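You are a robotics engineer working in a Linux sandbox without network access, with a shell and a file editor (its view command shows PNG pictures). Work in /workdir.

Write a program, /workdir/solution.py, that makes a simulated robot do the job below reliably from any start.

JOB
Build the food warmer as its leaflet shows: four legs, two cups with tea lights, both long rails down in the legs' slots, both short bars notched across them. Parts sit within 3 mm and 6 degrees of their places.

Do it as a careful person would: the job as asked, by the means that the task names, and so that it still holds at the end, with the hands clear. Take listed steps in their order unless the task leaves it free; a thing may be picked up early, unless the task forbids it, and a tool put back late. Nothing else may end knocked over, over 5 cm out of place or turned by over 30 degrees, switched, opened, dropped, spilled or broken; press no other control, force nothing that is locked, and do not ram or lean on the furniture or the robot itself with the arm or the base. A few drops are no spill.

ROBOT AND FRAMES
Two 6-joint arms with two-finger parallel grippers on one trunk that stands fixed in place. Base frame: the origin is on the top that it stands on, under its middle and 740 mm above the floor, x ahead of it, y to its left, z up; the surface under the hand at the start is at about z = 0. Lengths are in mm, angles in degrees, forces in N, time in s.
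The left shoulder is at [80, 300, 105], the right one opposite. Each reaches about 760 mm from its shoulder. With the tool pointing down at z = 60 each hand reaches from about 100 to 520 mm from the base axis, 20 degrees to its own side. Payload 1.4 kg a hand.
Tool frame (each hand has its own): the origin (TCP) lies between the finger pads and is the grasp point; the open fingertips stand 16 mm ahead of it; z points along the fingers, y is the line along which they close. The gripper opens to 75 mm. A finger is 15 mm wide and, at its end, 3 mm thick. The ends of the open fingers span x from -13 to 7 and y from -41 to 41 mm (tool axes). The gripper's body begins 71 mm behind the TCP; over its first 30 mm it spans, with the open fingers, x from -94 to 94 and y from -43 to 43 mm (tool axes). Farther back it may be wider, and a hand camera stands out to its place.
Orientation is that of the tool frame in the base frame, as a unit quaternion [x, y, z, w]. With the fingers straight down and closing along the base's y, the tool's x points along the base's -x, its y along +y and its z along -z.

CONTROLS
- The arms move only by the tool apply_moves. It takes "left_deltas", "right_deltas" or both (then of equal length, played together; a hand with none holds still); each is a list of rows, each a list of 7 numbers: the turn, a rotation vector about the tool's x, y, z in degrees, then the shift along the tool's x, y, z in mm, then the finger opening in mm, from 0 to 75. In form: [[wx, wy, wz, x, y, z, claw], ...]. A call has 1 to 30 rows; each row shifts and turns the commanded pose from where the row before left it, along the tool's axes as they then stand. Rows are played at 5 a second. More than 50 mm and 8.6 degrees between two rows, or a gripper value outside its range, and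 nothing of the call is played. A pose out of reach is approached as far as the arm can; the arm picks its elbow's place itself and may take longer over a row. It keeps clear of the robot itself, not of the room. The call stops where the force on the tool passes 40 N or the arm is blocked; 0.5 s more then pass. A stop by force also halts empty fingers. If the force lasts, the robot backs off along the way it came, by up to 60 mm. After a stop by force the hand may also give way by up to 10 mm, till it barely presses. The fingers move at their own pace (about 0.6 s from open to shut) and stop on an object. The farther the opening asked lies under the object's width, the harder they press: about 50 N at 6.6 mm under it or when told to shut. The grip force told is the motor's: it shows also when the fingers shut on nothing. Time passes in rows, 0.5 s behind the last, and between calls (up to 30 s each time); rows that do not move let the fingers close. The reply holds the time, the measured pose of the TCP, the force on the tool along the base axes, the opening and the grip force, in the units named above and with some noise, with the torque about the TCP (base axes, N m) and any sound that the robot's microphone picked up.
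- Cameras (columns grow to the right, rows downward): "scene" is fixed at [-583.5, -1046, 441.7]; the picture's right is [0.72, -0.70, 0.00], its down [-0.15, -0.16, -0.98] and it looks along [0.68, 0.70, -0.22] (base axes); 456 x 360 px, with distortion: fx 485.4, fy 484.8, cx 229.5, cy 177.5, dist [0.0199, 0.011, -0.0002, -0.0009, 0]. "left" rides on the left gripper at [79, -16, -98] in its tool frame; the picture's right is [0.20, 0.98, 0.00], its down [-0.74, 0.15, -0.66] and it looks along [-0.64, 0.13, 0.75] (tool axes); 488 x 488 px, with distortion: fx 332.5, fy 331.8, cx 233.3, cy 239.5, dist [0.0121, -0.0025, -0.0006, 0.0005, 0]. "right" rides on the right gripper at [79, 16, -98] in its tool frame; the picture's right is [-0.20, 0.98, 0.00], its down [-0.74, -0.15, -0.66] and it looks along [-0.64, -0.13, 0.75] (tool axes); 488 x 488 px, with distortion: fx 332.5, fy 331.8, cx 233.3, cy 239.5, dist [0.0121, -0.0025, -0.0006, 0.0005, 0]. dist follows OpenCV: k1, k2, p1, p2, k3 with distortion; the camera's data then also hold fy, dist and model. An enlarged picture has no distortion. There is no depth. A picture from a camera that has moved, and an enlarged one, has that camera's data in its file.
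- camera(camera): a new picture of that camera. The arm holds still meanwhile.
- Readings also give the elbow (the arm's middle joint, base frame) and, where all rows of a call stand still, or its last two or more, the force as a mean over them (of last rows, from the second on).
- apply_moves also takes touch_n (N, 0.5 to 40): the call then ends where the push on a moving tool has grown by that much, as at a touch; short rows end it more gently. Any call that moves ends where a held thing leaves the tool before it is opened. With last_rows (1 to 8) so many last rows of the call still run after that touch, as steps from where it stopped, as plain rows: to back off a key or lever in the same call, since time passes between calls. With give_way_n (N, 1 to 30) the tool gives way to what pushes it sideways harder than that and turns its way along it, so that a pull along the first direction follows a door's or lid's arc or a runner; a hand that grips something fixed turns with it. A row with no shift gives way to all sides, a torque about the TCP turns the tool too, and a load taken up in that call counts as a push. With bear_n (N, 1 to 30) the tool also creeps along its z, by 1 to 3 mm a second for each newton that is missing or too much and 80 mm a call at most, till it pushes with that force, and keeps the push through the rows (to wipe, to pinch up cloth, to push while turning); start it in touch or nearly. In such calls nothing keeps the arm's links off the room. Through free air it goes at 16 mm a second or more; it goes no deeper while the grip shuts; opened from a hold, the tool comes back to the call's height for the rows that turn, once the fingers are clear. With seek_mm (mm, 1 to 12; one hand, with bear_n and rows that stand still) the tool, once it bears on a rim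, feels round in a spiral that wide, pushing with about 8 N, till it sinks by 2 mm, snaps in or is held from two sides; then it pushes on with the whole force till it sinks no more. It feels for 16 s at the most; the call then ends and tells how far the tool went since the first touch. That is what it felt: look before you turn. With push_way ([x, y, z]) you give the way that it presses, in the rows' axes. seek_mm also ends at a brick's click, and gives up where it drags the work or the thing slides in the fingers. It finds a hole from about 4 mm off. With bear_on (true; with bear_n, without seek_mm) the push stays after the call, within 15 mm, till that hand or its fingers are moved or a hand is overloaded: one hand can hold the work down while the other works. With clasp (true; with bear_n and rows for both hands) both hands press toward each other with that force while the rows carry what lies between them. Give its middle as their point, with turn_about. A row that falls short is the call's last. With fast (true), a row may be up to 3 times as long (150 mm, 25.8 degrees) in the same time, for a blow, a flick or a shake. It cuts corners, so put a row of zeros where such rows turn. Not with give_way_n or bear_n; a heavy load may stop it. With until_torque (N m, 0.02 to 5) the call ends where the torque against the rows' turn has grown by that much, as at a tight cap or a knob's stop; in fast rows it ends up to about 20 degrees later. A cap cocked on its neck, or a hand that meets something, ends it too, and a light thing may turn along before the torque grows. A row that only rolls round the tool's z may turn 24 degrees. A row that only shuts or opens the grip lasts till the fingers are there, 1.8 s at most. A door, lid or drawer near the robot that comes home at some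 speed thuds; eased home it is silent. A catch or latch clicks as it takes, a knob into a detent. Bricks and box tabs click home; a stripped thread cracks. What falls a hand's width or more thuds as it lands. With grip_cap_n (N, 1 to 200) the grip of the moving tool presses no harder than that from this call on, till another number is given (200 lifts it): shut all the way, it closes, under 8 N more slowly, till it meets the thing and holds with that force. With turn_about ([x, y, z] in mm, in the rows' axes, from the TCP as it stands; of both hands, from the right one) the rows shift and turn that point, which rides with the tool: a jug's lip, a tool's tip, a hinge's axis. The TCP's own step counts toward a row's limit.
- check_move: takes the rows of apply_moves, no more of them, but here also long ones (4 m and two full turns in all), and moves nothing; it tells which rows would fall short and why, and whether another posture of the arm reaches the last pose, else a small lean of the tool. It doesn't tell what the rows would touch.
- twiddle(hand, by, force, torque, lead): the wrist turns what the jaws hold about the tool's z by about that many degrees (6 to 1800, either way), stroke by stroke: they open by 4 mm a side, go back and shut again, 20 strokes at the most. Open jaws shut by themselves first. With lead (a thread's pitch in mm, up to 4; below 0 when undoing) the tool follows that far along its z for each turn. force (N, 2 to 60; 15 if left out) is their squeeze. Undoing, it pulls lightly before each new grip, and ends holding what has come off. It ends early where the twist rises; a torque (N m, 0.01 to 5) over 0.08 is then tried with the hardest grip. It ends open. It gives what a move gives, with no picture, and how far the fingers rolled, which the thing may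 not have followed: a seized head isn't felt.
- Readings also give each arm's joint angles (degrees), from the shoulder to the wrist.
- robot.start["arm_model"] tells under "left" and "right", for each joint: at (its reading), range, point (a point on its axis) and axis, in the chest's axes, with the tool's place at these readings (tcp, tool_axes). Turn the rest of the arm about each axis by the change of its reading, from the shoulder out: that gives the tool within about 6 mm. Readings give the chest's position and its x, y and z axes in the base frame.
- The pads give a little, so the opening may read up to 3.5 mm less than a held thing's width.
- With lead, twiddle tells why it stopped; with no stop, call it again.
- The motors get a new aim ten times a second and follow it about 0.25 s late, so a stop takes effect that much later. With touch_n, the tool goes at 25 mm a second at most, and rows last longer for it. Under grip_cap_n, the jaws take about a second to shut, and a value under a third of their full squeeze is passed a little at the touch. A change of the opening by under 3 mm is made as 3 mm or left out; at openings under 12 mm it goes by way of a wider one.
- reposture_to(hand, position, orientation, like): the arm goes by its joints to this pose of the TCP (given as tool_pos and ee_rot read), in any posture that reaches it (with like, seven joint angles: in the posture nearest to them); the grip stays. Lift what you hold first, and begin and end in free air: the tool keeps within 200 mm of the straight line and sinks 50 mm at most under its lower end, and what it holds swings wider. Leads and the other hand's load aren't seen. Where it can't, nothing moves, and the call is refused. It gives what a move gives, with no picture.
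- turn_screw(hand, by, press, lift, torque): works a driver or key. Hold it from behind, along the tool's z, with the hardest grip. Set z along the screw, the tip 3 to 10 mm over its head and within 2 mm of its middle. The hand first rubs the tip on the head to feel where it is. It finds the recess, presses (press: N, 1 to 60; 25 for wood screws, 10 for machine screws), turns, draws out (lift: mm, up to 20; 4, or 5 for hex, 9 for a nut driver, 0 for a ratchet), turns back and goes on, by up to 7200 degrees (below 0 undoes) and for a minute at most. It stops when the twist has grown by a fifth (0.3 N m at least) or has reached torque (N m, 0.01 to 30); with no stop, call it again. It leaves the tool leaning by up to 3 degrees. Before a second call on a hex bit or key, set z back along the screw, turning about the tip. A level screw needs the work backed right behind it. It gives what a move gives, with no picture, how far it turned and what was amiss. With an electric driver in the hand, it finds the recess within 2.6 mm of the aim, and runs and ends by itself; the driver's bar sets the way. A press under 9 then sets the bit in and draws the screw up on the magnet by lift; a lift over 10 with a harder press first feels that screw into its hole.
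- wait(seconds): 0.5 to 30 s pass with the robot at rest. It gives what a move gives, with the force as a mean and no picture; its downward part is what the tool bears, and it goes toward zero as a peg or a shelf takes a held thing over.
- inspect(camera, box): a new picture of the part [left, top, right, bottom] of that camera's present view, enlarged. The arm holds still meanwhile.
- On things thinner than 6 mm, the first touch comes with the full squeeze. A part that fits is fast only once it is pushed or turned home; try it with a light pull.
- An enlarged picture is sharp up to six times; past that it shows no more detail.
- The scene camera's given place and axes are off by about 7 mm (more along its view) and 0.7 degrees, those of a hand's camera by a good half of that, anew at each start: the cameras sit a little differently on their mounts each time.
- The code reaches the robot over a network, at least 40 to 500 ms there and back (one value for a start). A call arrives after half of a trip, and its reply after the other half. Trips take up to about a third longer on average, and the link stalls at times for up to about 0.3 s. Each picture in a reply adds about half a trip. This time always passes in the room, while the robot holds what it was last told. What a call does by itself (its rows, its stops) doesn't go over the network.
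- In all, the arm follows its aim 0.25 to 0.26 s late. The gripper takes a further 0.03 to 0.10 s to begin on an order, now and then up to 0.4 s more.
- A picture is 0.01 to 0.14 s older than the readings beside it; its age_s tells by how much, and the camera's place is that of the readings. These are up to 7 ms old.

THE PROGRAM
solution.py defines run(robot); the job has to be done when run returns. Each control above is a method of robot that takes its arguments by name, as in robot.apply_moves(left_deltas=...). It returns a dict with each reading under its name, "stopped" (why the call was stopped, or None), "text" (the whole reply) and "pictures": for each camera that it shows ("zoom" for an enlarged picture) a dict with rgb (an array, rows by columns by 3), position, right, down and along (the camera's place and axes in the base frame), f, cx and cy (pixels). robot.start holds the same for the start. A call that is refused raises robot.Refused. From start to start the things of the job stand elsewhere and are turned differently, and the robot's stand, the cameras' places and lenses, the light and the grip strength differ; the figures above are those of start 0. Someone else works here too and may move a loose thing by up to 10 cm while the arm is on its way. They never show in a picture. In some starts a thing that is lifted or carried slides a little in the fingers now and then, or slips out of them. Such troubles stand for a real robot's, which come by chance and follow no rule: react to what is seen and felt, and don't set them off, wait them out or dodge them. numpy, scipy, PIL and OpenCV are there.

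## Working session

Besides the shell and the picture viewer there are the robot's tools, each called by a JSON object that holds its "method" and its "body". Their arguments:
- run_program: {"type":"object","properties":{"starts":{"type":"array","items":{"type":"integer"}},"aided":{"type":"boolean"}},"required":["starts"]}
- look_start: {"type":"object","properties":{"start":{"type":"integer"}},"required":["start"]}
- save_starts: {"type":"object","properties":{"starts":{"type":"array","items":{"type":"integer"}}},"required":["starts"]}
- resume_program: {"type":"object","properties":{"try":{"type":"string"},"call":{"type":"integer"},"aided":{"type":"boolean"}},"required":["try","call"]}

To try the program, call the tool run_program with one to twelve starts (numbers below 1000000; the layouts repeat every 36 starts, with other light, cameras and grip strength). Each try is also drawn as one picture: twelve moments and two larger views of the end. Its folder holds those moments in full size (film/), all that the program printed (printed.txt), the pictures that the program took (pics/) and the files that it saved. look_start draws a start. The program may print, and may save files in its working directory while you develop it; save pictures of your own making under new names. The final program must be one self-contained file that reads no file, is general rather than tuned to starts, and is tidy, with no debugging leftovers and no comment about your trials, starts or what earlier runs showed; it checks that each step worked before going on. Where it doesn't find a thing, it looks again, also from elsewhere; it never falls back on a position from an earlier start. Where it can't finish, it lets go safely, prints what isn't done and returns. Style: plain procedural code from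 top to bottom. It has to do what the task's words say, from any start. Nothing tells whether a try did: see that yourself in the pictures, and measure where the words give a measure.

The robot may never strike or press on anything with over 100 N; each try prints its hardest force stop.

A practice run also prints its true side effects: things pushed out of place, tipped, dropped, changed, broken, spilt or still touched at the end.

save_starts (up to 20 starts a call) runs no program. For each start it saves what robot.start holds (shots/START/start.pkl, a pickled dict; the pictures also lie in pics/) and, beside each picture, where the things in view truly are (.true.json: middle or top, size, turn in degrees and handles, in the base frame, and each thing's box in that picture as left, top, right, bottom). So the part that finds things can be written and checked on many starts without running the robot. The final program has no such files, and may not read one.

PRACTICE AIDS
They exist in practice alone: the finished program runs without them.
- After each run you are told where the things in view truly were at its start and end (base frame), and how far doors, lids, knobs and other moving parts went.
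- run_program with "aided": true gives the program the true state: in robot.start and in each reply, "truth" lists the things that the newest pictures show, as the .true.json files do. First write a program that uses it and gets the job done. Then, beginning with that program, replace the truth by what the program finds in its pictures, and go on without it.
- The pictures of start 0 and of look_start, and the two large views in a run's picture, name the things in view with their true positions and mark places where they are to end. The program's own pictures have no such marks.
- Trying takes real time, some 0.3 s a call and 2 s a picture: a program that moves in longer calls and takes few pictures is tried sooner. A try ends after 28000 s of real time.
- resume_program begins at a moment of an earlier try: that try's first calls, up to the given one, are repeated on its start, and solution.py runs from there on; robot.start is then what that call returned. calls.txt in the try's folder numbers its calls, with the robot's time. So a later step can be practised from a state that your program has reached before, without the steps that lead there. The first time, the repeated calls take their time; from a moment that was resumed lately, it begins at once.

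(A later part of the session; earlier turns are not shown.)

```bash
cd /workdir && cat src/g_plan.py src/h_move.py
```

```text
# ---------------------------------------------------------------- planning

# The leaflet's order, with each part's place on the base.
PLACES = ([("cup", shift(x, 0, 13)) for x in (40, -40)] + [("light", shift(x, 0, 18)) for x in (40, -40)]
          + [("leg", shift(x, y, 13)) for x, y in np.multiply(CORNERS, (90, 56))]
          + [("rail", shift(0, y, 82.5)) for y in (56, -56)] + [("bar", shift(x, 0, 82.5) @ turn(2, 90)) for x in (42, -42)])
# How far above its place a part meets each rim that it has to pass, and at what height it is let go.
GATES = dict(cup=(6.1,), light=(15,), leg=(22,), rail=(14, 4), bar=(24, 11.6))
LET_GO = dict(cup=0, light=3, leg=0, rail=0, bar=0)
# The points of a part at which another kind of part carries it.
BEARINGS = {("light", "cup"): [(0, 0, 0)], ("rail", "leg"): [(90, 0, 8), (-90, 0, 8)], ("bar", "rail"): [(56, 0, 12), (-56, 0, 12)]}
PAD, SPARE, SPOTS = np.array([-2, 0, 9]), 20, (-62, -24, -12, 0, 12, 24, 62)
SYMMETRY = {kind: turn(2, np.arange(0, 360, 15)) if SIZE[kind][3] else HALF_TURN for kind in GATES}


def grasp(frame, tilt):
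    """The tool's pose with its pads at a frame, closing along the frame's y and tilted about it from straight down."""
    return frame @ turn(1, -tilt) @ TOOL_DOWN @ shift(*-PAD)


def tip_grasp(frame, tilt):
    """The same, but with the lowest corner of the fingertips level with the frame."""
    tool = grasp(np.eye(4), tilt)
    return frame @ shift(0, 0, -at(tool, [(7, 0, 16), (-13, 0, 16), (-35, 0, -12)])[:, 2].min()) @ tool


def upright_grasps(kind):
    """The ways to hold a part from above: the tool's pose in its frame, and what speaks against it."""
    found = []
    if kind in ("cup", "light"):
        for tilt in range(-21, 50, 7):
            found.append((tip_grasp(shift(0, 0, 8 if kind == "cup" else 14), tilt), abs(tilt - 12) / 30))
    if kind == "leg":
        for z, yaw, tilt in itertools.product((56, 68), (0, 90), range(-20, 70, 8)):
            found.append((grasp(shift(0, 0, z) @ turn(2, yaw), tilt), abs(tilt - 14) / 30 + (z > 60)))
    if kind in ("rail", "bar"):
        for x, tilt in itertools.product(SPOTS, range(-35, 60, 7)):
            end_unseen = tilt < (SIZE[kind][0] + x - 50) / 2
            found.append((tip_grasp(shift(x, 0, 12), tilt), abs(tilt - 20) / 30 + abs(x + 18) / 30 + 2 * (abs(x) > 30) + 2 * end_unseen))
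    return [np.array(column) for column in zip(*found)]


GRASPS = {kind: upright_grasps(kind) for kind in GATES}


def extent(kind, direction):
    """How thick a part is along a direction of its own frame."""
    half_x, half_y, height, radius = SIZE[kind]
    return np.abs(direction) @ (2 * half_x, 2 * half_y, height) + 2 * radius * norm(direction[:2])


def makeshift_grasps(kind, pose):
    """The ways to pick up a part that has fallen over."""
    up, is_round = pose[2, :3], SIZE[kind][3] > 0
    upturned = is_round and up[2] < -0.7
    along = np.eye(3)[0 if upturned or kind in ("rail", "bar") else 2]
    up = unit(up - along * (up @ along))
    if upturned or not is_round:
        up = np.sign(up) * np.eye(3)[np.abs(up).argmax()]
    level = shift(0, 0, SIZE[kind][2] / 2)
    level[:3, :3] = np.c_[along, np.cross(up, along), up]
    depth = min(extent(kind, up) / 2 - 1, 8)
    spots = [0] if is_round else [x for x in SPOTS if abs(x) < extent(kind, along) / 2 - 9]
    found = [(tip_grasp(level @ spin @ shift(x, 0, -depth), tilt), abs(tilt - 7) / 30 + abs(x) / 25)
             for spin, x, tilt in itertools.product(SYMMETRY[kind] if upturned else HALF_TURN, spots, range(-49, 50, 7))]
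    return [np.array(column) for column in zip(*found)]


def obstacles(hand, apart_from=None):
    """All that an arm has to keep clear of."""
    base, other = base_pose(), OTHER[hand]
    resting = angles(other) if other in state["held"] else parked(other)
    blocks = [block(np.eye(4), 0, 0, 60, 48), block(turn(1, -14), 0, 0, 700, 30), block(shift(740, 0, 0), 50, 900, 900)]
    blocks += [block(shift(60, 300 * side, 0), 0, 0, 150, 42) for side in (1, -1)]
    blocks += [block(shift(*point - (0, 0, 40)), 0, 0, 80, 45) for point in arm_balls(other, resting)[0]]
    blocks += [block(true_pose(other, resting) @ shift(0, 0, -170), 95, 55, 186), part_block("base", base)]
    blocks += [block(base @ shift(x, y, 0), 14, 14, 35) for x, y in np.multiply(CORNERS, (90, 56))]
    blocks += [part_block(part["kind"], pose_of(part)) for part in state["parts"]
               if part is not apart_from and part is not state["held"].get(hand)]
    return blocks + state["racks"] + state["fixtures"]


def loose(kind):
    return [part for part in state["parts"] if part["kind"] == kind and "place" not in part]


def pose_of(part):
    for hand, held in state["held"].items():
        if part is held:
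            return true_pose(hand) @ part["in_hand"]
    return base_pose() @ part["on_base"] if "place" in part else part["pose"]


def posture_costs(hand, tools, lift, slack=0):
    """The joint angles for poses of the tool, and what speaks against them. They have to leave room for a lift."""
    joints = readings_for(hand, tools)
    room = np.minimum(joint_room(joints), joint_room(readings_for(hand, lift @ tools))) + slack
    costs = np.where(room > 1, (5 / room.clip(1)) ** 2 + (joints[:, 4] / 50) ** 2 + (joints[:, 5] / 110) ** 2, np.inf)
    return joints, costs + (-35 - joints[:, 2]).clip(0) / 6


def reach_costs(hand, poses, grasps, opening, blocks, slack=0):
    """What speaks against each grasp of a part, and which of these poses of it suits that grasp best."""
    joints, costs = posture_costs(hand, (poses[:, None] @ grasps).reshape(-1, 4, 4), shift(0, 0, 30), slack)
    good = costs < np.inf
    if good.any():
        gaps, lows = clearance(hand, joints[good], hand_balls(hand, opening), blocks)
        body = lows[:, :BODY_BALLS].min(1)
        gaps = np.minimum(gaps, np.minimum(body - 6, lows.min(1) + 5)) + 1.5 * slack
        costs[good] += np.where(gaps > 2, 20 / gaps.clip(1) + (40 - body).clip(0) / 8, np.inf)
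    costs = costs.reshape(len(poses), -1)
    return costs.min(0), poses[costs.argmin(0)]


def seat_of(place):
    """A place's pose on the base, moved along with the parts that carry it."""
    kind, seat = PLACES[place]
    spots, moves = [], []
    for part in on_warmer():
        nominal = PLACES[part["place"]][1]
        for spot in at(seat, BEARINGS.get((kind, part["kind"]), np.zeros((0, 3)))):
            if distance(spot, part_block(part["kind"], nominal)) < 5:
                spots.append(spot)
                moves.append(at(part["on_base"] @ inv(nominal), spot) - spot)
    if not spots:
        return seat
    moves = np.array(moves) @ seat[:3, :3]
    spread = at(inv(seat), spots)[:, 0]
    return seat @ shift(*moves.mean(0)[:2], 0) @ turn(2, np.degrees(spread @ moves[:, 1] / (spread @ spread + 1)))


def place_costs(hand, part, place, grasps, slack=0):
    kind = part["kind"]
    poses = shift(0, 0, 1.6 * LET_GO[kind]) @ base_pose() @ seat_of(place) @ SYMMETRY[kind]
    costs, poses = reach_costs(hand, poses, grasps, extent(kind, grasps[0, :3, 1]) + 10, obstacles(hand, part), slack)
    return np.where(np.abs(grasps[:, 2, 1]) < 0.3, costs, np.inf), shift(0, 0, -1.6 * LET_GO[kind]) @ poses


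def ball_gaps(first, first_sizes, second, second_sizes):
    """How near two sets of balls come to each other, for each of many positions."""
    return (norm(first[..., None, :] - second[..., None, :, :], axis=-1) - first_sizes[:, None] - second_sizes).min((-1, -2))


def hand_over_plan(giver, part, in_hand, wishes):
    """The cost of passing a part to the other hand in the air, the giver's joint angles and the taker's grasp.
    The wishes tell what speaks against each upright grasp for the taker."""
    kind, taker, random = part["kind"], OTHER[giver], state["random"]
    grasps = (SYMMETRY[kind][:, None] @ GRASPS[kind][0]).reshape(-1, 4, 4)
    own, other = hand_balls(giver, extent(kind, in_hand[1, :3]) + 6), hand_balls(taker, extent(kind, grasps[0, :3, 1]) + SPARE)
    gaps = np.min([ball_gaps(at(in_hand @ shift(0, 0, up) @ grasps, other[:, :3]), other[:, 3], own[:, :3], own[:, 3])
                   for up in (0, 25)], 0)
    costs = np.where(gaps > 3, np.tile(wishes, len(SYMMETRY[kind])) + 30 / gaps.clip(1), np.inf)
    chosen = np.argsort(costs)[:40]
    poses = shift(*random.uniform((200, -90, 150), (430, 90, 320), (2000, 3)).T)
    poses[:, :3, :3] = Rotation.from_quat(random.normal(size=(2000, 4))).as_matrix()
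    poses = poses[poses[:, 2, 2] > -0.2]
    giving, giver_costs = posture_costs(giver, poses @ inv(in_hand), np.eye(4))
    poses, giving, giver_costs = (values[giver_costs < 8] for values in (poses, giving, giver_costs))
    lifts = np.repeat(shift(*60 * poses[:, :3, 2].T), len(chosen), 0)
    taking, totals = posture_costs(taker, (poses[:, None] @ grasps[chosen]).reshape(-1, 4, 4), lifts)
    totals += (giver_costs[:, None] + costs[chosen]).ravel()
    fixed = [part_block(thing["kind"], pose_of(thing)) for thing in state["parts"] if thing is not part] + state["fixtures"]
    for index in np.argsort(totals)[:min(60, (totals < np.inf).sum())]:
        arms = [(giver, giving[index // len(chosen)], own), (taker, taking[index], other)]
        links_apart = ball_gaps(*arm_balls(*arms[0][:2]), *arm_balls(*arms[1][:2]))
        clear = [clearance(hand, joints[None], balls, fixed) for hand, joints, balls in arms]
        if links_apart > 60 and all(gaps[0] > 30 and lows.min() > 70 for gaps, lows in clear):
            return totals[index], arms[0][1], grasps[chosen[index % len(chosen)]]
    return np.inf, None, None


def taker_wishes(hand, part, places):
    grasps, drawbacks = GRASPS[part["kind"]]
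    return drawbacks + np.min([place_costs(hand, part, place, grasps)[0] for place in places], 0).clip(max=30)


def choose_job(places):
    """The part, hand, pose of the part and grasp that suit the most awkward of these places best, and that place.
    Where no hand can bring a part there by itself, the job is one that allows for a hand-over."""
    kind = PLACES[places[0]][0]
    jobs, detours = {place: [] for place in places}, []
    in_the_way = [part for part in loose(kind) if distance(middle(kind, part["pose"]), block(base_pose(), 112, 80, 150)) < 5]
    for part, hand in itertools.product(in_the_way or loose(kind), SIDE):
        upright = tilt_of(part["pose"]) < 40
        grasps, drawbacks = GRASPS[kind] if upright else makeshift_grasps(kind, part["pose"])
        costs, poses = reach_costs(hand, part["pose"] @ (SYMMETRY[kind] if upright else np.eye(4)[None]), grasps,
                                   extent(kind, grasps[0, :3, 1]) + SPARE, obstacles(hand, part))
        costs += drawbacks + part.get("failures", 0) * state["random"].uniform(1, 3, len(costs))
        detours += [(costs[i], part, hand, poses[i], grasps[i], places[0]) for i in np.argsort(costs)[:40] if costs[i] < np.inf]
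        for place in places:
            total = costs + place_costs(hand, part, place, grasps)[0]
            best = total.argmin()
            if total[best] < 30:
                jobs[place].append((total[best], part, hand, poses[best], grasps[best], place))
    best = [min(found, key=lambda job: job[0]) for found in jobs.values() if found]
    dbg.say("jobs", kind, [(job[2], job[5], round(job[0], 1)) for job in best])  #DBG
    if best:
        return max(best, key=lambda job: job[0])[1:]
    for cost, part, hand, pose, tool, place in sorted(detours, key=lambda job: job[0]):
        cost += hand_over_plan(hand, part, inv(tool), taker_wishes(OTHER[hand], part, places))[0]
        best += [(cost, part, hand, pose, tool, place)] * int(cost < np.inf)
        if len(best) == 12:
            break
    dbg.say("detours", [(job[2], round(job[0], 1)) for job in best])  #DBG
    if not best:
        raise RuntimeError(f"no {kind} is within reach")
    return min(best, key=lambda job: job[0])[1:]


# ---------------------------------------------------------------- moving

JOINT_SETS = np.array(list(itertools.product((0, 1), repeat=6)))[1:]
SCATTER = np.array([0.12, 0.2, 0.28, 0.2, 0.13, 0.15])


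def between(hand, start, end, stride):
    """Joint angles from start to end, in rows of at most that length."""
    poses = forward(hand, np.linspace(start, end, 11))
    steps = untwist(inv(poses[:-1]) @ poses[1:])
    count = max(norm(steps[:, :3], axis=1).max() / stride, norm(steps[:, 3:], axis=1).max() / 8) * 10
    return list(np.linspace(start, end, int(count) + 2)[1:])


def play(hand, path, claw=None, rest=0, **options):
    """Leads an arm's aim through a list of joint angles and then rests for some rows."""
    claw = state["claw"][hand] = state["claw"][hand] if claw is None else float(np.clip(claw, 0, 75))
    aims = [state["aim"][hand]]
    for joints in path:
        aims += between(hand, aims[-1], joints, 40)
    aims += aims[-1:] * rest
    poses = forward(hand, np.array(aims))
    rows = [[*step[3:], *step[:3], claw] for step in untwist(inv(poses[:-1]) @ poses[1:]).tolist()]
    for first in range(0, len(rows), 30):
        state["aim"][hand] = aims[min(first + 30, len(rows))]
        reply = note(state["robot"].apply_moves(**{hand + "_deltas": rows[first:first + 30]}, **options))
        if reply["stopped"] or "out of reach" in reply["text"] or np.abs(state["aim"][hand] - state["joints"][hand]).max() > 8:
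            state["aim"][hand], state["sag"][hand] = state["joints"][hand], np.zeros(6)
            state["adrift"].add(hand)
            raise RuntimeError(f"the {hand} arm did not get through: {reply['stopped'] or 'it fell short'}")


def lead(hand, path, free=True, rest=2, **options):
    """Takes the joints through these angles. The aim runs ahead of each moving joint by what its friction takes,
    and in free air that amount is learnt from where the joint comes to rest."""
    start, sag, drag = state["joints"][hand], state["sag"][hand], state["drag"][hand]
    path = np.r_[[angles(hand)], path]
    moving, ways = np.ptp(path, axis=0) > 0.04, np.sign(np.diff(path, axis=0))
    resting = start + sag + np.clip(state["aim"][hand] - start - sag, -0.6 * drag, 0.6 * drag)
    aims = np.r_[[start + sag + 0.8 * ways[0] * drag], path[1:] + sag + ways * (drag + BACKLASH)]
    play(hand, np.where(moving, aims, resting), rest=rest, **options)
    dbg.led(hand, path, moving, ways[-1], free)  #DBG
    if free:
        stuck = np.abs(state["joints"][hand] - start) < 0.3 * np.abs(path[-1] - path[0])
        miss = (state["aim"][hand] - state["joints"][hand] - sag - ways[-1] * (drag - 0.1 * stuck)) * moving
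        state["sag"][hand] = np.clip(sag + 0.3 * miss.clip(-1, 1), -2.2, 2.2)
        state["drag"][hand] = np.clip(drag + 0.1 * miss * ways[-1], 0.6 * DRAG, 1.5 * DRAG)


def glide(hand, target, stride=10, **options):
    """Moves the tool straight to a pose."""
    start = true_pose(hand)
    step = untwist(inv(start) @ target)
    path = readings_for(hand, start @ twist(np.linspace(0, 1, int(norm(step[:3]) / stride) + 2)[:, None] * step))
    lead(hand, path[1:].clip(LOWEST, HIGHEST), **options)


def slopes_of(hand, joints, carried):
    """How a frame that the tool carries moves in its own axes for one degree of each joint."""
    poses = true_pose(hand, joints + np.r_[np.zeros((1, 6)), 0.1 * np.eye(6)]) @ carried
    return untwist(inv(poses[0]) @ poses[1:]).T / 0.1


def settle(hand, goal, weights, tries=16):
    """Brings the joints so near to a goal that the weighted error is about one. Each joint that moves adds some
    scatter, so each step takes the set of joints that promises most, or all of them where none promises much."""
    square, sag = weights.T @ weights, state["sag"][hand]
    for tried in range(tries):
        error = weights @ (goal - angles(hand))
        if norm(error) < 1 + 0.5 * tried / tries:
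            break
        if np.abs(state["sag"][hand] - sag).max() > 1.3:
            state["sag"][hand] = sag
            raise RuntimeError(f"something is in the way of the {hand} hand")
        steps = np.array([np.linalg.solve(square * np.outer(used, used) + 0.02 * np.eye(6), used * (error @ weights))
                          for used in JOINT_SETS])
        costs = norm(error - steps @ weights.T, axis=1) ** 2 + (JOINT_SETS * SCATTER ** 2 + 0.02 * steps ** 2) @ np.diag(square)
        in_vain = costs.min() > max(0.75 * error @ error, 1.7) and tried < tries / 2
        lead(hand, [angles(hand) + steps[-1 if in_vain else costs.argmin()]])
    dbg.say("settle", tried, weights @ (goal - angles(hand)))  #DBG


def load_balls(hand, opening):
    """Balls that fill a hand and what it holds."""
    balls = hand_balls(hand, opening)
    if hand in state["held"]:
        part = state["held"][hand]
        balls = np.r_[balls, part_balls(part["kind"], part["in_hand"])]
    return balls


def travel(hand, goal, claw=None):
    """Takes an arm up, across and down to these joint angles, by the lowest way that is well clear of everything."""
    balls, blocks = load_balls(hand, max(state["opening"][hand], claw or 0)), obstacles(hand)
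    ladders, heights = [raised(hand, joints, np.arange(0, 300, 15)) for joints in (angles(hand), goal)], []
    for ladder in ladders:
        gaps, lows = clearance(hand, ladder, balls, blocks)
        heights.append(lows.min(1)[np.minimum.accumulate(gaps) > min(gaps[0], 10) - 15])
    routes = []
    for fold, level in itertools.product((False, True), range(45, 260, 25)):
        up, down = (ladder[:np.argmax(height >= min(level, height.max())) + 1] for ladder, height in zip(ladders, heights))
        corners = [up[-1]] + [np.r_[end[-1][0], parked(hand)[1:]] for end in (up, down) if fold] + [down[-1]]
        gaps, lows = clearance(hand, np.concatenate([np.linspace(a, b, 16) for a, b in zip(corners, corners[1:])]), balls, blocks)
        routes.append((min(gaps.min(), lows.min(), 30), up[1:], corners[1:], down[-2::-1]))
        if routes[-1][0] == 30:
            break
    gap, up, across, down = max(routes, key=lambda route: route[0])
    dbg.say("travel", hand, "gap", gap, len(up), len(across), len(down), goal)  #DBG
    if len(up):
        lead(hand, up, free=False, rest=0)
    lead(hand, across, free=False, claw=claw)
    if len(down):
        lead(hand, down)


def parked(hand):
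    return mirrored(hand, (60, *FOLDED))


def park(hand):
    if hand in state["adrift"] or np.abs(angles(hand) - parked(hand)).max() > 5:
        travel(hand, parked(hand))
        anchor(hand)


def anchor(hand):
    """Ties the aim of a parked arm to the robot's own, since rows only ever tell changes."""
    pose = forward(hand, parked(hand))
    state["adrift"].discard(hand)
    try:
        note(state["robot"].reposture_to(hand=hand, position=pose[:3, 3].tolist(),
                                         orientation=Rotation.from_matrix(pose[:3, :3]).as_quat().tolist()))
        state["aim"][hand], state["sag"][hand] = parked(hand), np.zeros(6)
    except state["robot"].Refused:
        play(hand, [parked(hand)])


def viewpoints(hand, target, near, far, count, floor=40, across=None):
    """Up to so many different postures from which a hand's camera sees a point from about so far:
    from above, or at a slant across a given direction."""
    tilt, lean, roll, reach = state["random"].uniform((-15, -45, -130, near), (60, 45, 130, far), (4000, 4)).T
    swing = np.degrees(np.arctan2(target[1] - 300 * SIDE[hand], target[0] - 60))
    turns = turn(2, swing) @ turn(1, -tilt) @ turn(0, lean) @ turn(2, roll) @ TOOL_DOWN
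    sights = at(turns @ state["mount"][hand], reach[:, None, None] * unit(np.array([0, -0.35, 1])))[:, 0]
    joints = readings_for(hand, shift(*(target - sights).T) @ turns)
    rays = unit(sights - (turns @ state["mount"][hand])[:, :3, 3])
    slant = np.degrees(np.arccos(-rays[:, 2]))
    costs = (reach - near) / 100 + ((slant / 45) ** 2 if across is None else (slant / 15 - 3) ** 2 + 12 * (rays @ across) ** 2)
    good = (joint_room(joints) > 5) & (slant < 60)
    good &= np.cumsum(good) < 600
    if good.any():
        gaps, lows = clearance(hand, joints[good], load_balls(hand, 75), obstacles(hand))
        good[good] = (gaps > 35) & (lows.min(1) > floor)
    joints, costs, chosen = joints[good], costs[good], []
    while len(chosen) < min(count, len(joints)):
        apart = np.min([norm(joints - other, axis=1) for other in chosen] + [np.full(len(joints), 120)], axis=0)
        chosen.append(joints[np.argmax(apart / 30 - costs)])
    return chosen
```

```bash
cd /workdir && cat src/i_look.py
```

```text
# ---------------------------------------------------------------- looking

FOLDED, STRETCHED = (-36, 8, 81, -24, -108), (-12, -18, 76, -36, -108)
SWEEP = [(swing, *STRETCHED) for swing in (-25, 5, 35, 65, 95)] + [(swing, *FOLDED) for swing in (125, 90, 55, 20, -15, -48)]
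# Poses in which a part may be taken for what it seemed to be.
ALIKE = dict(cup=[np.eye(4), shift(0, 0, 20) @ turn(0, 180)], light=[np.eye(4)], leg=[np.eye(4), turn(2, 90)],
             rail=[np.eye(4)], bar=[np.eye(4)])
# The share of its edges by which a part is known.
ENOUGH = dict(cup=0.42, light=0.3, leg=0.4, rail=0.42, bar=0.42)


def mirrored(hand, joints):
    return np.array(joints, float) * (1 if hand == "left" else np.array([-1, 1, 1, 1, -1, -1]))


def rise(hand):
    """Lifts a hand straight up out of unknown surroundings, and parks it."""
    play(hand, raised(hand, angles(hand), np.arange(20, max(290 - true_pose(hand)[2, 3], 21), 30)))
    play(hand, [parked(hand)])
    anchor(hand)


def sweep(hand, openings):
    """Pictures from high above of all that lies around an arm. The fingers hide other spots as their opening changes."""
    park(hand)
    views = []
    for posture, claw in zip(SWEEP, itertools.cycle(openings)):
        play(hand, [mirrored(hand, posture)], None if hand in state["held"] else claw, rest=3)
        views.append(photo(hand))
    play(hand, [parked(hand)])
    return views


def on_warmer():
    return [part for part in state["parts"] if "place" in part]


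def warmer_shape(apart_from=None):
    """The shape of the base with all that sits in it."""
    edges, solids = [SHAPES["base"][0]], list(SHAPES["base"][1])
    for part in on_warmer():
        if part is not apart_from:
            own, pose = SHAPES[part["kind"]][0], part["on_base"]
            edges.append(np.c_[at(pose, own[:, :3]), at(pose, own[:, 3:6]), own[:, 6], own[:, 7:] @ pose[:3, :3].T])
            solids += placed(SHAPES[part["kind"]][1], pose)
    return np.concatenate(edges), solids


def solids_near(point, apart_from=None):
    """The solids of base, parts and holding fingers that may hide something at this point."""
    near = [(part["kind"], pose_of(part)) for part in state["parts"] if part is not apart_from] + [("base", base_pose())]
    solids = [solid for kind, pose in near if distance(point, part_block(kind, pose)) < 130 for solid in placed(SHAPES[kind][1], pose)]
    return solids + [solid for hand in state["held"] for solid in placed(finger_shape(state["opening"][hand])[1], true_pose(hand))]


def see_base(views, others=(), apart_from=None):
    """Where the base lies as judged from the arm's present posture, or None. The calibration learns from it."""
    fits = []
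    for widening in (1, 9):
        fits.append(fit(views, warmer_shape(apart_from), [base_pose()], widening * base_doubt(views[0]), others))
        if fits[0][2] > 0.55:
            break
    seen, covariance, share = max(fits, key=lambda result: result[2])
    if share < 0.35:
        return None
    in_camera = inv(views[0]["pose"]) @ seen
    learn_from_base(views[0], seen, covariance)
    return [locate_view(view) for view in views][0]["pose"] @ in_camera


def find_base(views):
    """Looks for the base anywhere in these views, and tells whether it was found."""
    before = state["errors"][36:].copy(), state["doubts"].copy()
    for _, patch in patches(from_above(views, (DARK, GREY), (13,)), 112, 80)[:4]:
        state["errors"][36:] = *patch[:2, 3], before[0][2] + (yaw_of(patch) - before[0][2] + 90) % 180 - 90
        state["doubts"][36:], state["doubts"][:, 36:] = 0, 0
        state["doubts"][36:, 36:] = np.diag([15, 15, 4]) ** 2
        if any(see_base([view]) is not None for view in best_views(views, "base", base_pose())[:3]):
            return True
    state["errors"][36:], state["doubts"] = before
    return False


def look_from(hand, postures):
    views = []
    for joints in postures:
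        travel(hand, joints)
        views.append(photo(hand))
    return views


def calibrate(hand, views):
    """Learns an arm's errors from the base, seen in the given views and from further postures."""
    for view in best_views(views, "base", base_pose())[:4]:
        see_base([locate_view(view)])
    target = base_pose()[:3, 3]
    for joints in viewpoints(hand, target, 240, 480, 6, floor=150) or viewpoints(hand, target, 480, 700, 4, floor=150):
        views += look_from(hand, [joints])
        see_base(views[-1:])
    park(hand)


def missing(kind):
    return sum(kind == wanted for wanted, _ in PLACES) - sum(part["kind"] == kind for part in state["parts"])


def add_parts(views, kinds):
    """Adds those of the missing parts that these views show."""
    views = [locate_view(view) for view in views]
    for kind in kinds:
        if missing(kind):
            known = [dict(part, pose=pose_of(part)) for part in state["parts"]]
            state["parts"] += [dict(kind=kind, pose=pose) for pose in find(kind, views, missing(kind), known)]
    dbg.parts()  #DBG


def survey():
    """Calibrates both arms and finds the base, the parts and what else stands around."""
    for hand in SIDE:
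        rise(hand)
    views = {hand: sweep(hand, (75, 75, 10)) for hand in SIDE}
    for hand in SIDE:
        calibrate_mount(hand, [view for view in views[hand] if view["opening"] > 70])
        views[hand] = [locate_view(view) for view in views[hand]]
    if not any(find_base(views[hand] or sweep(hand, (10, 75))) for hand in SIDE):
        raise RuntimeError("the base was not found")
    state["fixtures"] = leaflet_blocks(views["left"] + views["right"])
    for hand in SIDE:
        calibrate(hand, views[hand])
    views = [locate_view(view) for hand in SIDE for view in views[hand]]
    add_parts(views, GATES)
    state["racks"] = [block(shift(*part["pose"][:2, 3], 0) @ turn(2, yaw_of(part["pose"])), 24, 24, 28) for part in loose("leg")
                      if tilt_of(part["pose"]) < 20]
    edge_y = min(at(part["pose"], [(x * SIZE[part["kind"]][0], 0, 0) for x in (1, -1)])[:, 1].min() for part in state["parts"]) - 65
    state["fixtures"] = leaflet_blocks(views) + [block(shift(500, edge_y - 300, 0), 170, 300, 215),
                                                 block(shift(300, edge_y - 300, 0), 100, 300, 80)]
    dbg.keep(views)  #DBG


def seen_points(view, kind, pose):
    return at(pose, edge_points(view, SHAPES[kind], pose, view["gripper"], 4)[0])


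def look_at(hand, kind, pose):
    """A picture, and an enlarged one of the part at this pose and of what lies just under it."""
    view = photo(hand)
    points = seen_points(view, kind, pose)
    return [view] + ([close_up(view, np.r_[points, points - (0, 0, 10)], 16)] if len(points) else [])


def sight(hand, part, spread):
    """Measures a loose part that should be in sight, within about so many mm of where it was."""
    kind, pose = part["kind"], part["pose"]
    others = solids_near(middle(kind, pose), part)
    view = photo(hand)
    yaw = 0.1 if SIZE[kind][3] else spread * min(30 / SIZE[kind][0], 1)
    centre = shift(*middle(kind, pose) - pose[:3, 3]) @ pose
    frame = inv(pose) @ shift(*centre[:3, 3])
    pose, _, share = fit([view], SHAPES[kind], [pose], doubt((spread, spread, spread / 2, 1.5, 1.5, yaw), frame), others)
    points = seen_points(view, kind, pose)
    if len(points):
        views = [view, close_up(view, points)]
        covariance = doubt((1.5, 1.5, 2, 1.5, 1.5, min(yaw, 3)), frame)
        pose, _, share = fit(views, SHAPES[kind], pose @ np.array(ALIKE[kind]), covariance, others)
    dbg.say("sight", share, dbg.off(kind, pose))  #DBG
    if share < ENOUGH[kind]:
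        if not state["held"]:
            forget(part)
        raise RuntimeError(f"a {kind} is no longer where it was")
    part["pose"] = pose


def forget(part):
    """Drops a loose part from the list, and remembers where to look for it."""
    state["last_seen"][part["kind"]] = middle(part["kind"], part["pose"])
    state["parts"] = [other for other in state["parts"] if other is not part]


def see_held(hand, views):
    """Measures how the part lies in the hand. It can only have slid and turned between the pads."""
    part = state["held"][hand]
    kind, tool = part["kind"], views[0]["tool"]
    views = [dict(view, pose=views[0]["pose"], gripper=views[0]["gripper"]) for view in views]
    pads, gripped = tool @ shift(*PAD), shift(*-PAD) @ inv(part["grasp"])
    x, _, z, _, angle, _ = untwist(shift(*-PAD - part["bias"]) @ part["in_hand"] @ inv(gripped))
    slid, others = shift(x, 0, z) @ turn(1, angle) @ gripped, solids_near(tool[:3, 3], part)
    pose, _, share = fit(views, SHAPES[kind], [pads @ slid], doubt((1.5, 0.4, 1.5, 0.6, 2, 0.6), inv(slid)), others)
    if share < 0.64:
        down = -pads[2, :3] * (1, 0, 1)
        guesses = [pads @ shift(*way * down) @ turn(1, angle) @ slid for way in (0, 12, 24) for angle in (0, -18, 18)]
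        pose, _, share = fit(views, SHAPES[kind], [pose] + guesses, doubt((5, 0.4, 5, 0.6, 8, 0.6), inv(slid)), others)
        dbg.say("SLID", kind, share, untwist(inv(pads) @ pose @ inv(gripped)))  #DBG
    if share < 0.5:
        raise RuntimeError(f"the {kind} has moved in the hand")
    part["in_hand"] = shift(*part["bias"]) @ inv(tool) @ pose


def measure(hand):
    """Measures the held part, and gives the pose of the base under it."""
    part = state["held"][hand]
    views = look_at(hand, part["kind"], pose_of(part))
    see_held(hand, views)
    base = see_base(views, placed(SHAPES[part["kind"]][1], pose_of(part)))
    if base is None:
        state["last_seen"]["base"] = base_pose()[:3, 3]
        raise RuntimeError("the base is no longer where it was")
    return base


def look_for(kind):
    """Looks for a thing around where it was last seen, and then everywhere."""
    spot = state["last_seen"].pop(kind, base_pose()[:3, 3]) * (1, 1, 0)
    views = []
    for hand, everywhere in itertools.product(sorted(SIDE, key=lambda hand: -SIDE[hand] * spot[1]), (False, True)):
        park(OTHER[hand])
        views += sweep(hand, (10, 75, 75)) if everywhere else look_from(hand, viewpoints(hand, spot, 240, 450, 3, floor=150))
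        if kind == "base" and views and find_base(views):
            return
        if kind != "base":
            add_parts(views, [kind])
            if not missing(kind):
                return
```

```bash
cd /workdir && cat src/j_work.py
```

```text
# ---------------------------------------------------------------- taking and putting

# How well a part has to be lined up over a rim, and how far it can be off once it sits: along and about x, y and z.
LEEWAY = dict(cup=(0.6, 0.6, 2, 2, 2, 20), light=(0.8, 0.8, 2, 2.5, 2.5, 20), leg=(0.6, 0.6, 2, 1.5, 1.5, 1.7),
              rail=(1.4, 0.7, 2, 2, 0.8, 0.4), bar=(1, 1, 2, 2, 1.2, 0.8))
PLAY = dict(cup=(0.6, 0.6, 0.3, 0.3, 0.3, 0.1), light=(1.2, 1.2, 0.3, 0.3, 0.3, 0.1), leg=(0.4, 0.4, 0.15, 0.2, 0.2, 1),
            rail=(0.8, 0.5, 0.2, 2, 0.1, 0.3), bar=(0.8, 0.8, 0.2, 2, 0.15, 0.5))
GRIP = dict(cup=25, light=15, leg=200, rail=200, bar=200)
HOVER, UP = 4.5, np.array([0, 0, 1.0])
RUBS = ((0, 0), (2.5, 0), (-2.5, 0), (0, 2.5), (0, -2.5))


def line_up(hand, tool, leeway, tries=16):
    """Settles the tool at a pose, judged by the error at its pads."""
    goal = readings_for(hand, tool)
    settle(hand, goal, slopes_of(hand, goal, shift(*PAD)) / np.array(leeway)[:, None], tries)


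def take(hand, part, grasp):
    """Picks a part up, or takes it from the other hand. If it lies otherwise than was planned for, it is left for a new plan."""
    kind, planned, offered = part["kind"], part["pose"], OTHER[hand] in state["held"]
    tool, width, way = planned @ grasp, extent(kind, grasp[:3, 1]), planned[:3, 2] if offered else UP
    over = middle(kind, planned) @ way + min(extent(kind, way @ planned[:3, :3]), SIZE[kind][2] + 25) / 2 + 10
    over -= (at(tool, hand_balls(hand, width + SPARE)[BODY_BALLS:, :3]) @ way).min()
    stands = [shift(*way * (max(over + back * tool[:3, 2] @ way, 0) + up)) @ tool @ shift(0, 0, -back)
              for up in (0, 30) for back in (70, 45, 20)]
    joints = readings_for(hand, np.array(stands))
    gaps = clearance(hand, joints, hand_balls(hand, 75), obstacles(hand, part))[0]
    travel(hand, joints[np.argmax(np.minimum(gaps, 12) + 3 * np.minimum(joint_room(joints), 0))].clip(LOWEST, HIGHEST), 75)
    sight(hand, part, 8)
    change = untwist(inv(planned) @ part["pose"])
    if norm(change[:3]) > 30 or norm(change[3:]) > 15:
        return
    glide(hand, shift(*over * way) @ part["pose"] @ grasp, claw=width + SPARE)
    sight(hand, part, 2)
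    leeway = (2, 1.2, 1.5, 1.5, 3, 1.5)
    line_up(hand, shift(*over * way) @ part["pose"] @ grasp, np.multiply(leeway, 2))
    glide(hand, shift(*way) @ part["pose"] @ grasp, 6)
    line_up(hand, part["pose"] @ grasp, leeway, 8)
    relax(hand, claw=0, rest=6, grip_cap_n=GRIP[kind])
    dbg.say("gripped", kind, state["opening"][hand])  #DBG
    if not -4 < state["opening"][hand] - width < 2.5:
        withdraw(hand, width, way * 40)
        raise RuntimeError(f"the fingers missed a {kind}")
    giver, giver_width = OTHER[hand], part.get("width")
    state["held"] = {hand: part}
    part.update(in_hand=inv(grasp), grasp=grasp, width=width, bias=np.zeros(3), tries=0, origin=part.get("origin", planned))
    if offered:
        withdraw(giver, giver_width, -60 * true_pose(giver)[:3, 2])
        park(giver)
    else:
        glide(hand, shift(0, 0, 35) @ true_pose(hand), 4, free=False)


def holds(hand):
    return -4 < state["opening"][hand] - state["held"][hand]["width"] < 2.5


def relax(hand, **options):
    """Takes the push out of an arm without moving it."""
    play(hand, [state["joints"][hand] + state["sag"][hand]], **options)


def withdraw(hand, width, way):
    """Opens the fingers a little and draws them away."""
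    relax(hand, rest=1)
    play(hand, [], claw=width + 12, rest=4)
    glide(hand, shift(*way) @ true_pose(hand), 6, free=False)


def let_go(hand):
    part = state["held"][hand]
    part["pose"] = pose_of(part)
    del state["held"][hand], part["origin"]
    withdraw(hand, part["width"], UP * (50 if part["kind"] == "leg" else 30))


def put_back(hand):
    """Lets go of a part where it was picked up."""
    part = state["held"][hand]
    tool = part["origin"] @ inv(part["in_hand"])
    travel(hand, readings_for(hand, shift(0, 0, 45) @ tool).clip(LOWEST, HIGHEST))
    glide(hand, tool, 4, free=False)
    let_go(hand)


def hand_over(giver, places):
    """Passes the held part to the other hand, which takes it the right way up."""
    part, taker = state["held"][giver], OTHER[giver]
    park(taker)
    _, joints, grasp = hand_over_plan(giver, part, part["in_hand"], taker_wishes(taker, part, places))
    if joints is None:
        put_back(giver)
        raise RuntimeError(f"a {part['kind']} cannot be brought to its place as it was held")
    travel(giver, joints)
    see_held(giver, look_at(giver, part["kind"], pose_of(part)))
    part["pose"] = pose_of(part)
    take(taker, part, grasp)


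def height_over(hand, seat):
    """How far the higher end of the held part is above its seat."""
    part = state["held"][hand]
    reach = 0.8 * SIZE[part["kind"]][0]
    return at(inv(seat) @ pose_of(part), [(reach, 0, 0), (-reach, 0, 0)])[:, 2].max()


def stroke_model(hand, seat, gate):
    """The joint angles from which the shoulder alone would swing the held part into a gate, and the weights of their errors."""
    part = state["held"][hand]
    goal = readings_for(hand, seat @ shift(0, 0, gate) @ inv(part["in_hand"]))
    slopes = slopes_of(hand, goal, part["in_hand"])
    shoulder = np.eye(6)[1] / slopes[2, 1]
    weights = slopes - np.outer((slopes @ shoulder) * (1, 1, 0, 1, 1, 1), slopes[2])
    return goal + HOVER * shoulder, weights / np.array(LEEWAY[part["kind"]])[:, None], shoulder


def pass_gate(hand, base, seat, gate):
    """Lines the held part up over a rim and swings it in. Gives the base's pose as last measured."""
    goal, weights, shoulder = stroke_model(hand, base @ seat, gate)
    glide(hand, true_pose(hand, goal + 4 * shoulder * (height_over(hand, base @ seat) > gate + 20)), 6, free=False)
    for _ in range(4):
        settle(hand, goal, weights)
        base = measure(hand)
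        goal, weights, shoulder = stroke_model(hand, base @ seat, gate)
        dbg.say("hover", weights @ (angles(hand) - goal))  #DBG
        if norm(weights @ (angles(hand) - goal)) < 1.6:
            break
    for push in (3, 6):
        if height_over(hand, base @ seat) > gate - 2:
            lead(hand, [angles(hand) - (height_over(hand, base @ seat) - gate + push) * shoulder], free=False)
            dbg.say("stroke", untwist(inv(base @ seat) @ pose_of(state["held"][hand])))  #DBG
    return base


def lower(hand, seat, low_enough):
    """Leads the held part down to its seat, and rubs it about where it comes to a stand too high."""
    part = state["held"][hand]
    height, end, stands = height_over(hand, seat), LET_GO[part["kind"]], 0
    while height > end + 1 and stands < (len(RUBS) if height > low_enough else 1):
        glide(hand, seat @ shift(*RUBS[stands], max(height - 8, end - 3)) @ inv(part["in_hand"]), 3, free=False)
        height, last = height_over(hand, seat), height
        stands = 0 if height < last - 2 else stands + 1
        dbg.say("down", stands, untwist(inv(seat) @ pose_of(part)))  #DBG


def seat_for(hand, place):
    """The pose on the base in which a hand can bring its part to a place, or None."""
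    part = state["held"][hand]
    costs, seats = place_costs(hand, part, place, inv(part["in_hand"])[None], slack=3)
    return inv(base_pose()) @ seats[0] if costs[0] < np.inf else None


def put(hand, place):
    """Sets the held part into its place and checks that it sits."""
    part = state["held"][hand]
    kind, seat = part["kind"], seat_for(hand, place)
    gate, low_enough = GATES[kind][0], min(GATES[kind][-1] - 2, 6)
    park(OTHER[hand])
    entry = readings_for(hand, base_pose() @ seat @ shift(0, 0, gate) @ inv(part["in_hand"])).clip(LOWEST, HIGHEST)
    travel(hand, raised(hand, entry, [70 if kind == "leg" else 40])[0])
    state["doubts"][36:, 36:] += np.diag([0.5, 0.5, 0.2]) ** 2
    base = measure(hand)
    for _ in range(4):
        if seat_for(hand, place) is None:
            return
        lower(hand, pass_gate(hand, base, seat, gate) @ seat, low_enough)
        base = measure(hand)
        height = height_over(hand, base @ seat)
        dbg.say("PASSED", kind, gate, "height", height, untwist(inv(base @ seat) @ pose_of(part)))  #DBG
        if height < low_enough:
            let_go(hand)
            glide(hand, true_pose(hand) @ shift(0, 0, -25), claw=75, free=False)
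            return check(hand, part, place)
        gate = min(GATES[kind], key=lambda gate: abs(gate - height))
        if abs(gate - height) < 4:
            # It stands on the rim, which tells how far it was misjudged along the line of sight.
            ray = true_pose(hand)[:3, :3] @ (part["in_hand"][:3, 3] - state["mount"][hand][:3, 3])
            correction = 0.7 * (gate - height) * ray / min(ray[2], -0.6 * norm(ray)) @ true_pose(hand)[:3, :3]
            part.update(bias=part["bias"] + correction, in_hand=shift(*correction) @ part["in_hand"])
        glide(hand, shift(0, 0, gate + HOVER - height) @ true_pose(hand), 3, free=False)
    raise RuntimeError(f"a {kind} does not go in")


def judge(views, part, place):
    """The pose on the base of a part that sits in this place. If it does not, gives None and measures it as loose."""
    kind, nominal = PLACES[place]
    base = see_base(views, placed(SHAPES[kind][1], base_pose() @ nominal))
    if base is None:
        return None
    seat, others = base @ seat_of(place), solids_near(at(base, nominal[:3, 3]), part)
    pose, _, share = fit(views, SHAPES[kind], [seat], doubt(PLAY[kind]), others)
    guesses = [seat @ shift(0, 0, gate) for gate in GATES[kind]] + [seat @ other for other in ALIKE[kind][1:]] + [part["pose"]]
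    free, _, free_share = fit(views, SHAPES[kind], guesses, doubt((2, 2, 2, 3, 2, 0.1 if SIZE[kind][3] else 2)), others)
    off = untwist(inv(base @ nominal) @ pose)
    dbg.say("CHECK", kind, share, off, "free", free_share, untwist(inv(base @ nominal) @ free))  #DBG
    rise = abs(off[2]) + 0.8 * SIZE[kind][0] * abs(np.radians(off[4]))
    turned = tilt_of(free) > 45 or kind == "leg" and abs(free[:3, 0] @ seat[:3, 0]) < 0.7
    if share > max(0.5, free_share - (0.02 if turned else 0.06)) and norm(off[:2]) < 3 and rise < 2 and abs(off[3]) < 6:
        return nominal @ twist(off * (1, 1, 0, kind in ("rail", "bar"), 0, not SIZE[kind][3]))
    part.update(pose=free, share=free_share)


def check(hand, part, place):
    """Looks whether a part sits in its place, from the side too if it is flat or in doubt. Then it counts as part of the warmer."""
    kind, nominal = PLACES[place]
    part["share"] = 0
    on_base = judge(look_at(hand, kind, base_pose() @ nominal), part, place)
    if on_base is None or kind in ("rail", "bar"):
        target = base_pose() @ nominal
        for joints in viewpoints(hand, middle(kind, target), 170, 300, 2, floor=60, across=target[:3, 0]):
            travel(hand, joints)
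            before, on_base = on_base, judge(look_at(hand, kind, target), part, place)
            if (before is None) == (on_base is None):
                break
    if on_base is None:
        if part["share"] < 0.55:
            forget(part)
        raise RuntimeError(f"a {kind} does not sit in its place")
    part.update(place=place, on_base=on_base)


def open_places():
    """The places of the first kind of part that is not complete."""
    places = [place for place in range(len(PLACES)) if all(part["place"] != place for part in on_warmer())]
    return [place for place in places if PLACES[place][0] == PLACES[places[0]][0]]


def bring(hand, places):
    """Takes the held part to the place it was meant for or to another, passes it on, or puts it back for a new grip."""
    part = state["held"][hand]
    part["tries"] += 1
    if part["tries"] > 3:
        return put_back(hand)
    for place in sorted(places, key=lambda place: place != part["meant_for"]):
        if seat_for(hand, place) is not None:
            return put(hand, place)
    hand_over(hand, places)


def after_slip(hand, places):
    """Looks whether a part that left the fingers has dropped into its place. Otherwise it has to be found anew."""
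    part = state["held"][hand]
    part["pose"] = pose_of(part)
    del state["held"][hand], part["origin"]
    park(hand)
    target = middle(part["kind"], part["pose"])
    for place in places:
        if norm((target - at(base_pose(), PLACES[place][1][:3, 3]))[:2]) < 25:
            for joints in viewpoints(hand, target, 170, 350, 1, floor=60):
                travel(hand, joints, 75)
                return check(hand, part, place)
    forget(part)


def next_step(places):
    kind = PLACES[places[0]][0]
    for hand in state["held"]:
        if not holds(hand):
            return after_slip(hand, places)
    for hand in list(state["adrift"]):
        park(hand)
    if "base" in state["last_seen"]:
        return look_for("base")
    for hand in state["held"]:
        return bring(hand, places)
    if missing(kind):
        look_for(kind)
    part, hand, part["pose"], grasp, part["meant_for"] = choose_job(places)
    part["failures"] = part.get("failures", 0) + 1
    park(OTHER[hand])
    take(hand, part, grasp)


def attempt(step, *arguments):
    """Runs a step, and tells of any trouble."""
    try:
        step(*arguments)
    except (RuntimeError, state["robot"].Refused) as trouble:
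        print(trouble)
        dbg.say("TROUBLE", trouble)  #DBG


def work():
    steps = 0
    while open_places() and steps < 24:
        dbg.checkpoint()  #DBG
        done = len(on_warmer())
        attempt(next_step, open_places())
        steps = 0 if len(on_warmer()) > done else steps + 1
    for hand in SIDE:
        if hand in state["held"]:
            attempt(put_back, hand)
        if hand in state["held"]:
            attempt(let_go, hand)
        attempt(park, hand)
    left_over = [kind for place, (kind, _) in enumerate(PLACES) if all(part["place"] != place for part in on_warmer())]
    print("Not in place: " + ", ".join(left_over) if left_over else "The food warmer is built.")


def run(robot):
    begin(robot)
    survey()
    work()
```

```bash
cd /workdir && cat tools/dbg.py tools/build.py tools/ed.py tools/lg.sh tools/rng.sh tools/gm.py; ls runs exp; ls runs/022_start6
```

```text
import numpy as np, cv2, pickle, os, time
np.set_printoptions(precision=2,suppress=True,linewidth=170)
G={}; LOG=[]; N=[0]; T0=time.time(); CALLS=[0]; SAVE=[True]
def attach(g): G.clear(); G['g']=g
def say(*a):
    s=' '.join(('%.2f'%x if isinstance(x,(float,np.floating)) else str(x)) for x in a)
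    if SAVE[0]:
        with open('dbg.txt','a') as f: f.write('[%3d %4.0fs] %s\n'%(CALLS[0],time.time()-T0,s))
    else: print(s)
def noted(r):
    st=G['g']['state']
    if 'aim' in st:
        LOG.append(dict(call=CALLS[0],aim={k:np.array(v) for k,v in st['aim'].items()},q=dict(st['joints']),r={k:v for k,v in r.items() if k not in('pictures','arm_model','truth')}))
def overlay(v,shape,pose,bl,im=None,col=(0,255,0),step=5):
    g=G['g']
    if im is None: im=v['rgb'][:,:,::-1].copy()
    P,D=g['edge_points'](v,shape,pose,bl,step)
    for u in g['pixels'](v,g['at'](pose,P)): cv2.circle(im,(int(u[0]*16),int(u[1]*16)),8,col,-1,cv2.LINE_AA,4)
    return im
def fitted(views,shape,res,blockers,guess,cov=None):
    g=G['g']; N[0]+=1; kind=([k for k,s in g['SHAPES'].items() if s is shape]+['warmer' if len(shape[0])>100 else 'fingers'])[0]
    say('fit',N[0],kind,'share',res[2],'off',g['untwist'](np.linalg.inv(guess)@res[0]),'sd',np.sqrt(np.diag(res[1])))
    if not SAVE[0]: return
    os.makedirs('fits',exist_ok=True)
    for i,(v,b) in enumerate(zip(views,blockers)):
        im=overlay(v,shape,res[0],b); cv2.putText(im,'%d %s %.2f'%(N[0],kind,res[2]),(4,482),0,0.5,(0,255,255),1)
        cv2.imwrite('fits/%03d_%d_%s.jpg'%(N[0],i,kind),im,[1,88])
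    pickle.dump(dict(views=[pack(v) for v in views],kind=kind,shape=shape,res=res,blockers=blockers,guess=guess,cov=cov),open('fits/%03d.pkl'%N[0],'wb'))
def pack(v):
    d={k:x for k,x in v.items() if k not in('image','maps','rgb','labels')}; d['png']=cv2.imencode('.png',v['rgb'])[1]; return d
def unpack(d):
    v=dict(d); v['rgb']=cv2.imdecode(d['png'],1); return v
class Wrap:
    def __init__(s,r): s.r=r; s.start=r.start; s.Refused=r.Refused; s.truth=r.start.get('truth'); seen_truth(s.truth)
    def __getattr__(s,k):
        f=getattr(s.r,k)
        def call(**kw):
            CALLS[0]+=1; r=f(**kw)
            if 'truth' in r and r.get('pictures'): s.truth=r['truth']; seen_truth(s.truth)
            return r
        return call
def save(): pickle.dump(dict(log=LOG,led=LED),open('log.pkl','wb'))

LED=[]; TRUTH=[]
def led(hand,path,moving,way,free):
    st=G['g']['state']; LED.append(dict(call=CALLS[0],hand=hand,start=path[0],end=path[-1],n=len(path),moving=moving,way=way,free=free,aim=st['aim'][hand],q=st['joints'][hand],play=st['play'][hand],sag=st['sag'][hand],drag=st['drag'][hand]))
def kind_of(t): return t['name'].split()[-1] if 'rack' not in t['name'] else t['name']
def seen_truth(T):
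    for t in T or []:
        TRUTH[:]=[o for o in TRUTH if not(o['name']==t['name'] and np.linalg.norm(np.subtract(o['centre'],t['centre']))<3)]+[t]
def off(kind,P):
    g=G['g']; T=[t for t in TRUTH if kind_of(t)==kind]; m=g['middle'](kind,P)
    if not T: return '%s %s y%.0f t%.0f'%(kind,m.round(),g['yaw_of'](P),g['tilt_of'](P))
    t=min(T,key=lambda t:np.linalg.norm(m-t['centre']))
    return '%s(%.0f,%.0f) e%s y%.0f t%.0f'%(kind,*m[:2],(m-t['centre']).round(),0 if kind in('cup','light') else (g['yaw_of'](P)-t['yaw']+90)%180-90,g['tilt_of'](P))
def parts():
    g=G['g']; say('PARTS',*[off(p['kind'],g['pose_of'](p)) for p in g['state']['parts']],'base',g['state']['errors'][36:])
def keep(views):
    st=G['g']['state']; say('fixtures',*[np.linalg.inv(b[0])[:3,3] for b in st['fixtures']]); say('errors',st['errors'][:18],st['errors'][18:36])
    if SAVE[0]: pickle.dump(dict(views=[pack(v) for v in views],truth=TRUTH,state={k:v for k,v in st.items() if k not in('robot','reply')}),open('surveyed.pkl','wb'))
def checkpoint():
    st=G['g']['state']
    if not SAVE[0]: return
    os.makedirs('ck',exist_ok=True); say('CK',CALLS[0],'placed',len(G['g']['on_warmer']()),'held',[(h,p['kind']) for h,p in st['held'].items()])
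    pickle.dump(dict(state={k:v for k,v in st.items() if k!='robot'},truth=TRUTH,calls=CALLS[0],n=N[0]),open('ck/%04d.pkl'%CALLS[0],'wb'))
def restore(robot,f):
    d=pickle.load(open(f,'rb')); st=G['g']['state']; st.clear(); st.update(d['state'],robot=robot); TRUTH[:]=d['truth']; CALLS[0]=d['calls']; N[0]=d['n']
import sys,glob,re
final='final' in sys.argv
src=''.join(open(f).read() for f in sorted(glob.glob('/workdir/src/[a-z]_*.py')))
if final:
    src=''.join(l for l in src.splitlines(True) if '#DBG' not in l)
    open('/workdir/solution.py','w').write(src)
else:
    lib=src+"\nimport sys; sys.path.insert(0,'/workdir/tools')\nimport dbg; dbg.attach(globals())\n"
    open('/workdir/tools/lib.py','w').write(lib)
    exp=open(sys.argv[1]).read() if len(sys.argv)>1 else ''
    open('/workdir/solution.py','w').write(lib+exp+"""
_run=run
def run(robot):
    try: _run(dbg.Wrap(robot))
    finally: dbg.save()
""")
def sub(f,a,b):
    f='/workdir/src/'+f+'.py'; s=open(f).read(); assert s.count(a)==1,(f,s.count(a),a); open(f,'w').write(s.replace(a,b))
def func(f,name,new):
    import re
    f='/workdir/src/'+f+'.py'; s=open(f).read()
    m=re.search(r'^def %s\(.*?(?=^\S|\Z)'%name,s,re.S|re.M); assert m,(f,name)
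    tail='\n\n\n' if m.end()<len(s) else '\n'
    open(f,'w').write(s[:m.start()]+(new.strip('\n')+tail if new.strip() else '')+s[m.end():])
#!/bin/bash
# lg.sh RUNDIR [pattern]
grep -v candidate /workdir/runs/$1/dbg.txt | sed 's/ sd \[.*//; s/np.float64//g' | grep -E "${2:-.}" | cut -c1-${3:-140}
rng () 
{ 
    tools/lg.sh $1 . 200 | sed 's/  */ /g; s/\[ /[/g' | awk -F'[][ ]+' -v a=$2 -v b=$3 '$2>=a && $2<=b' | cut -c1-${4:-130}
}
import sys,glob,cv2; sys.path.insert(0,'/workdir/tools')
from mont import mont
ims=[]; d=None
for a in sys.argv[2:]:
    if '_' in a: d=a; continue
    n,_,i=a.partition('.'); ims+=[cv2.imread(f) for f in sorted(glob.glob('/workdir/runs/%s/fits/%03d_%s_*.jpg'%(d,int(n),i or '*')))]
mont(ims,'/workdir/pics/m.png',int(sys.argv[1]))
exp:
common.py
cur.py
e1b.py
e2.py
e3.py
s1.py
t1.py

runs:
002_start1
004_start4
005_start0
006_start0
007_start0
008_start0
009_start0
009_start37
010_start0
011_start0
012_start29
013_start0
014_start0
015_start0
015_start1
015_start2
016_start0
016_start22
016_start4
017_start22
018_start103
018_start104
018_start107
018_start72
018_start73
018_start76
018_start78
018_start85
018_start86
018_start91
018_start93
018_start98
019_start0
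019_start22
019_start26
019_start32
019_start4
019_start6
020_start0
020_start10
020_start3
020_start7
021_start0
021_start10
021_start3
021_start7
022_start0
022_start10
022_start14
022_start3
022_start6
022_start7
calls.txt
ck
dbg.txt
film
film.png
fits
log.pkl
pics
printed.txt
solution.py
surveyed.pkl
```

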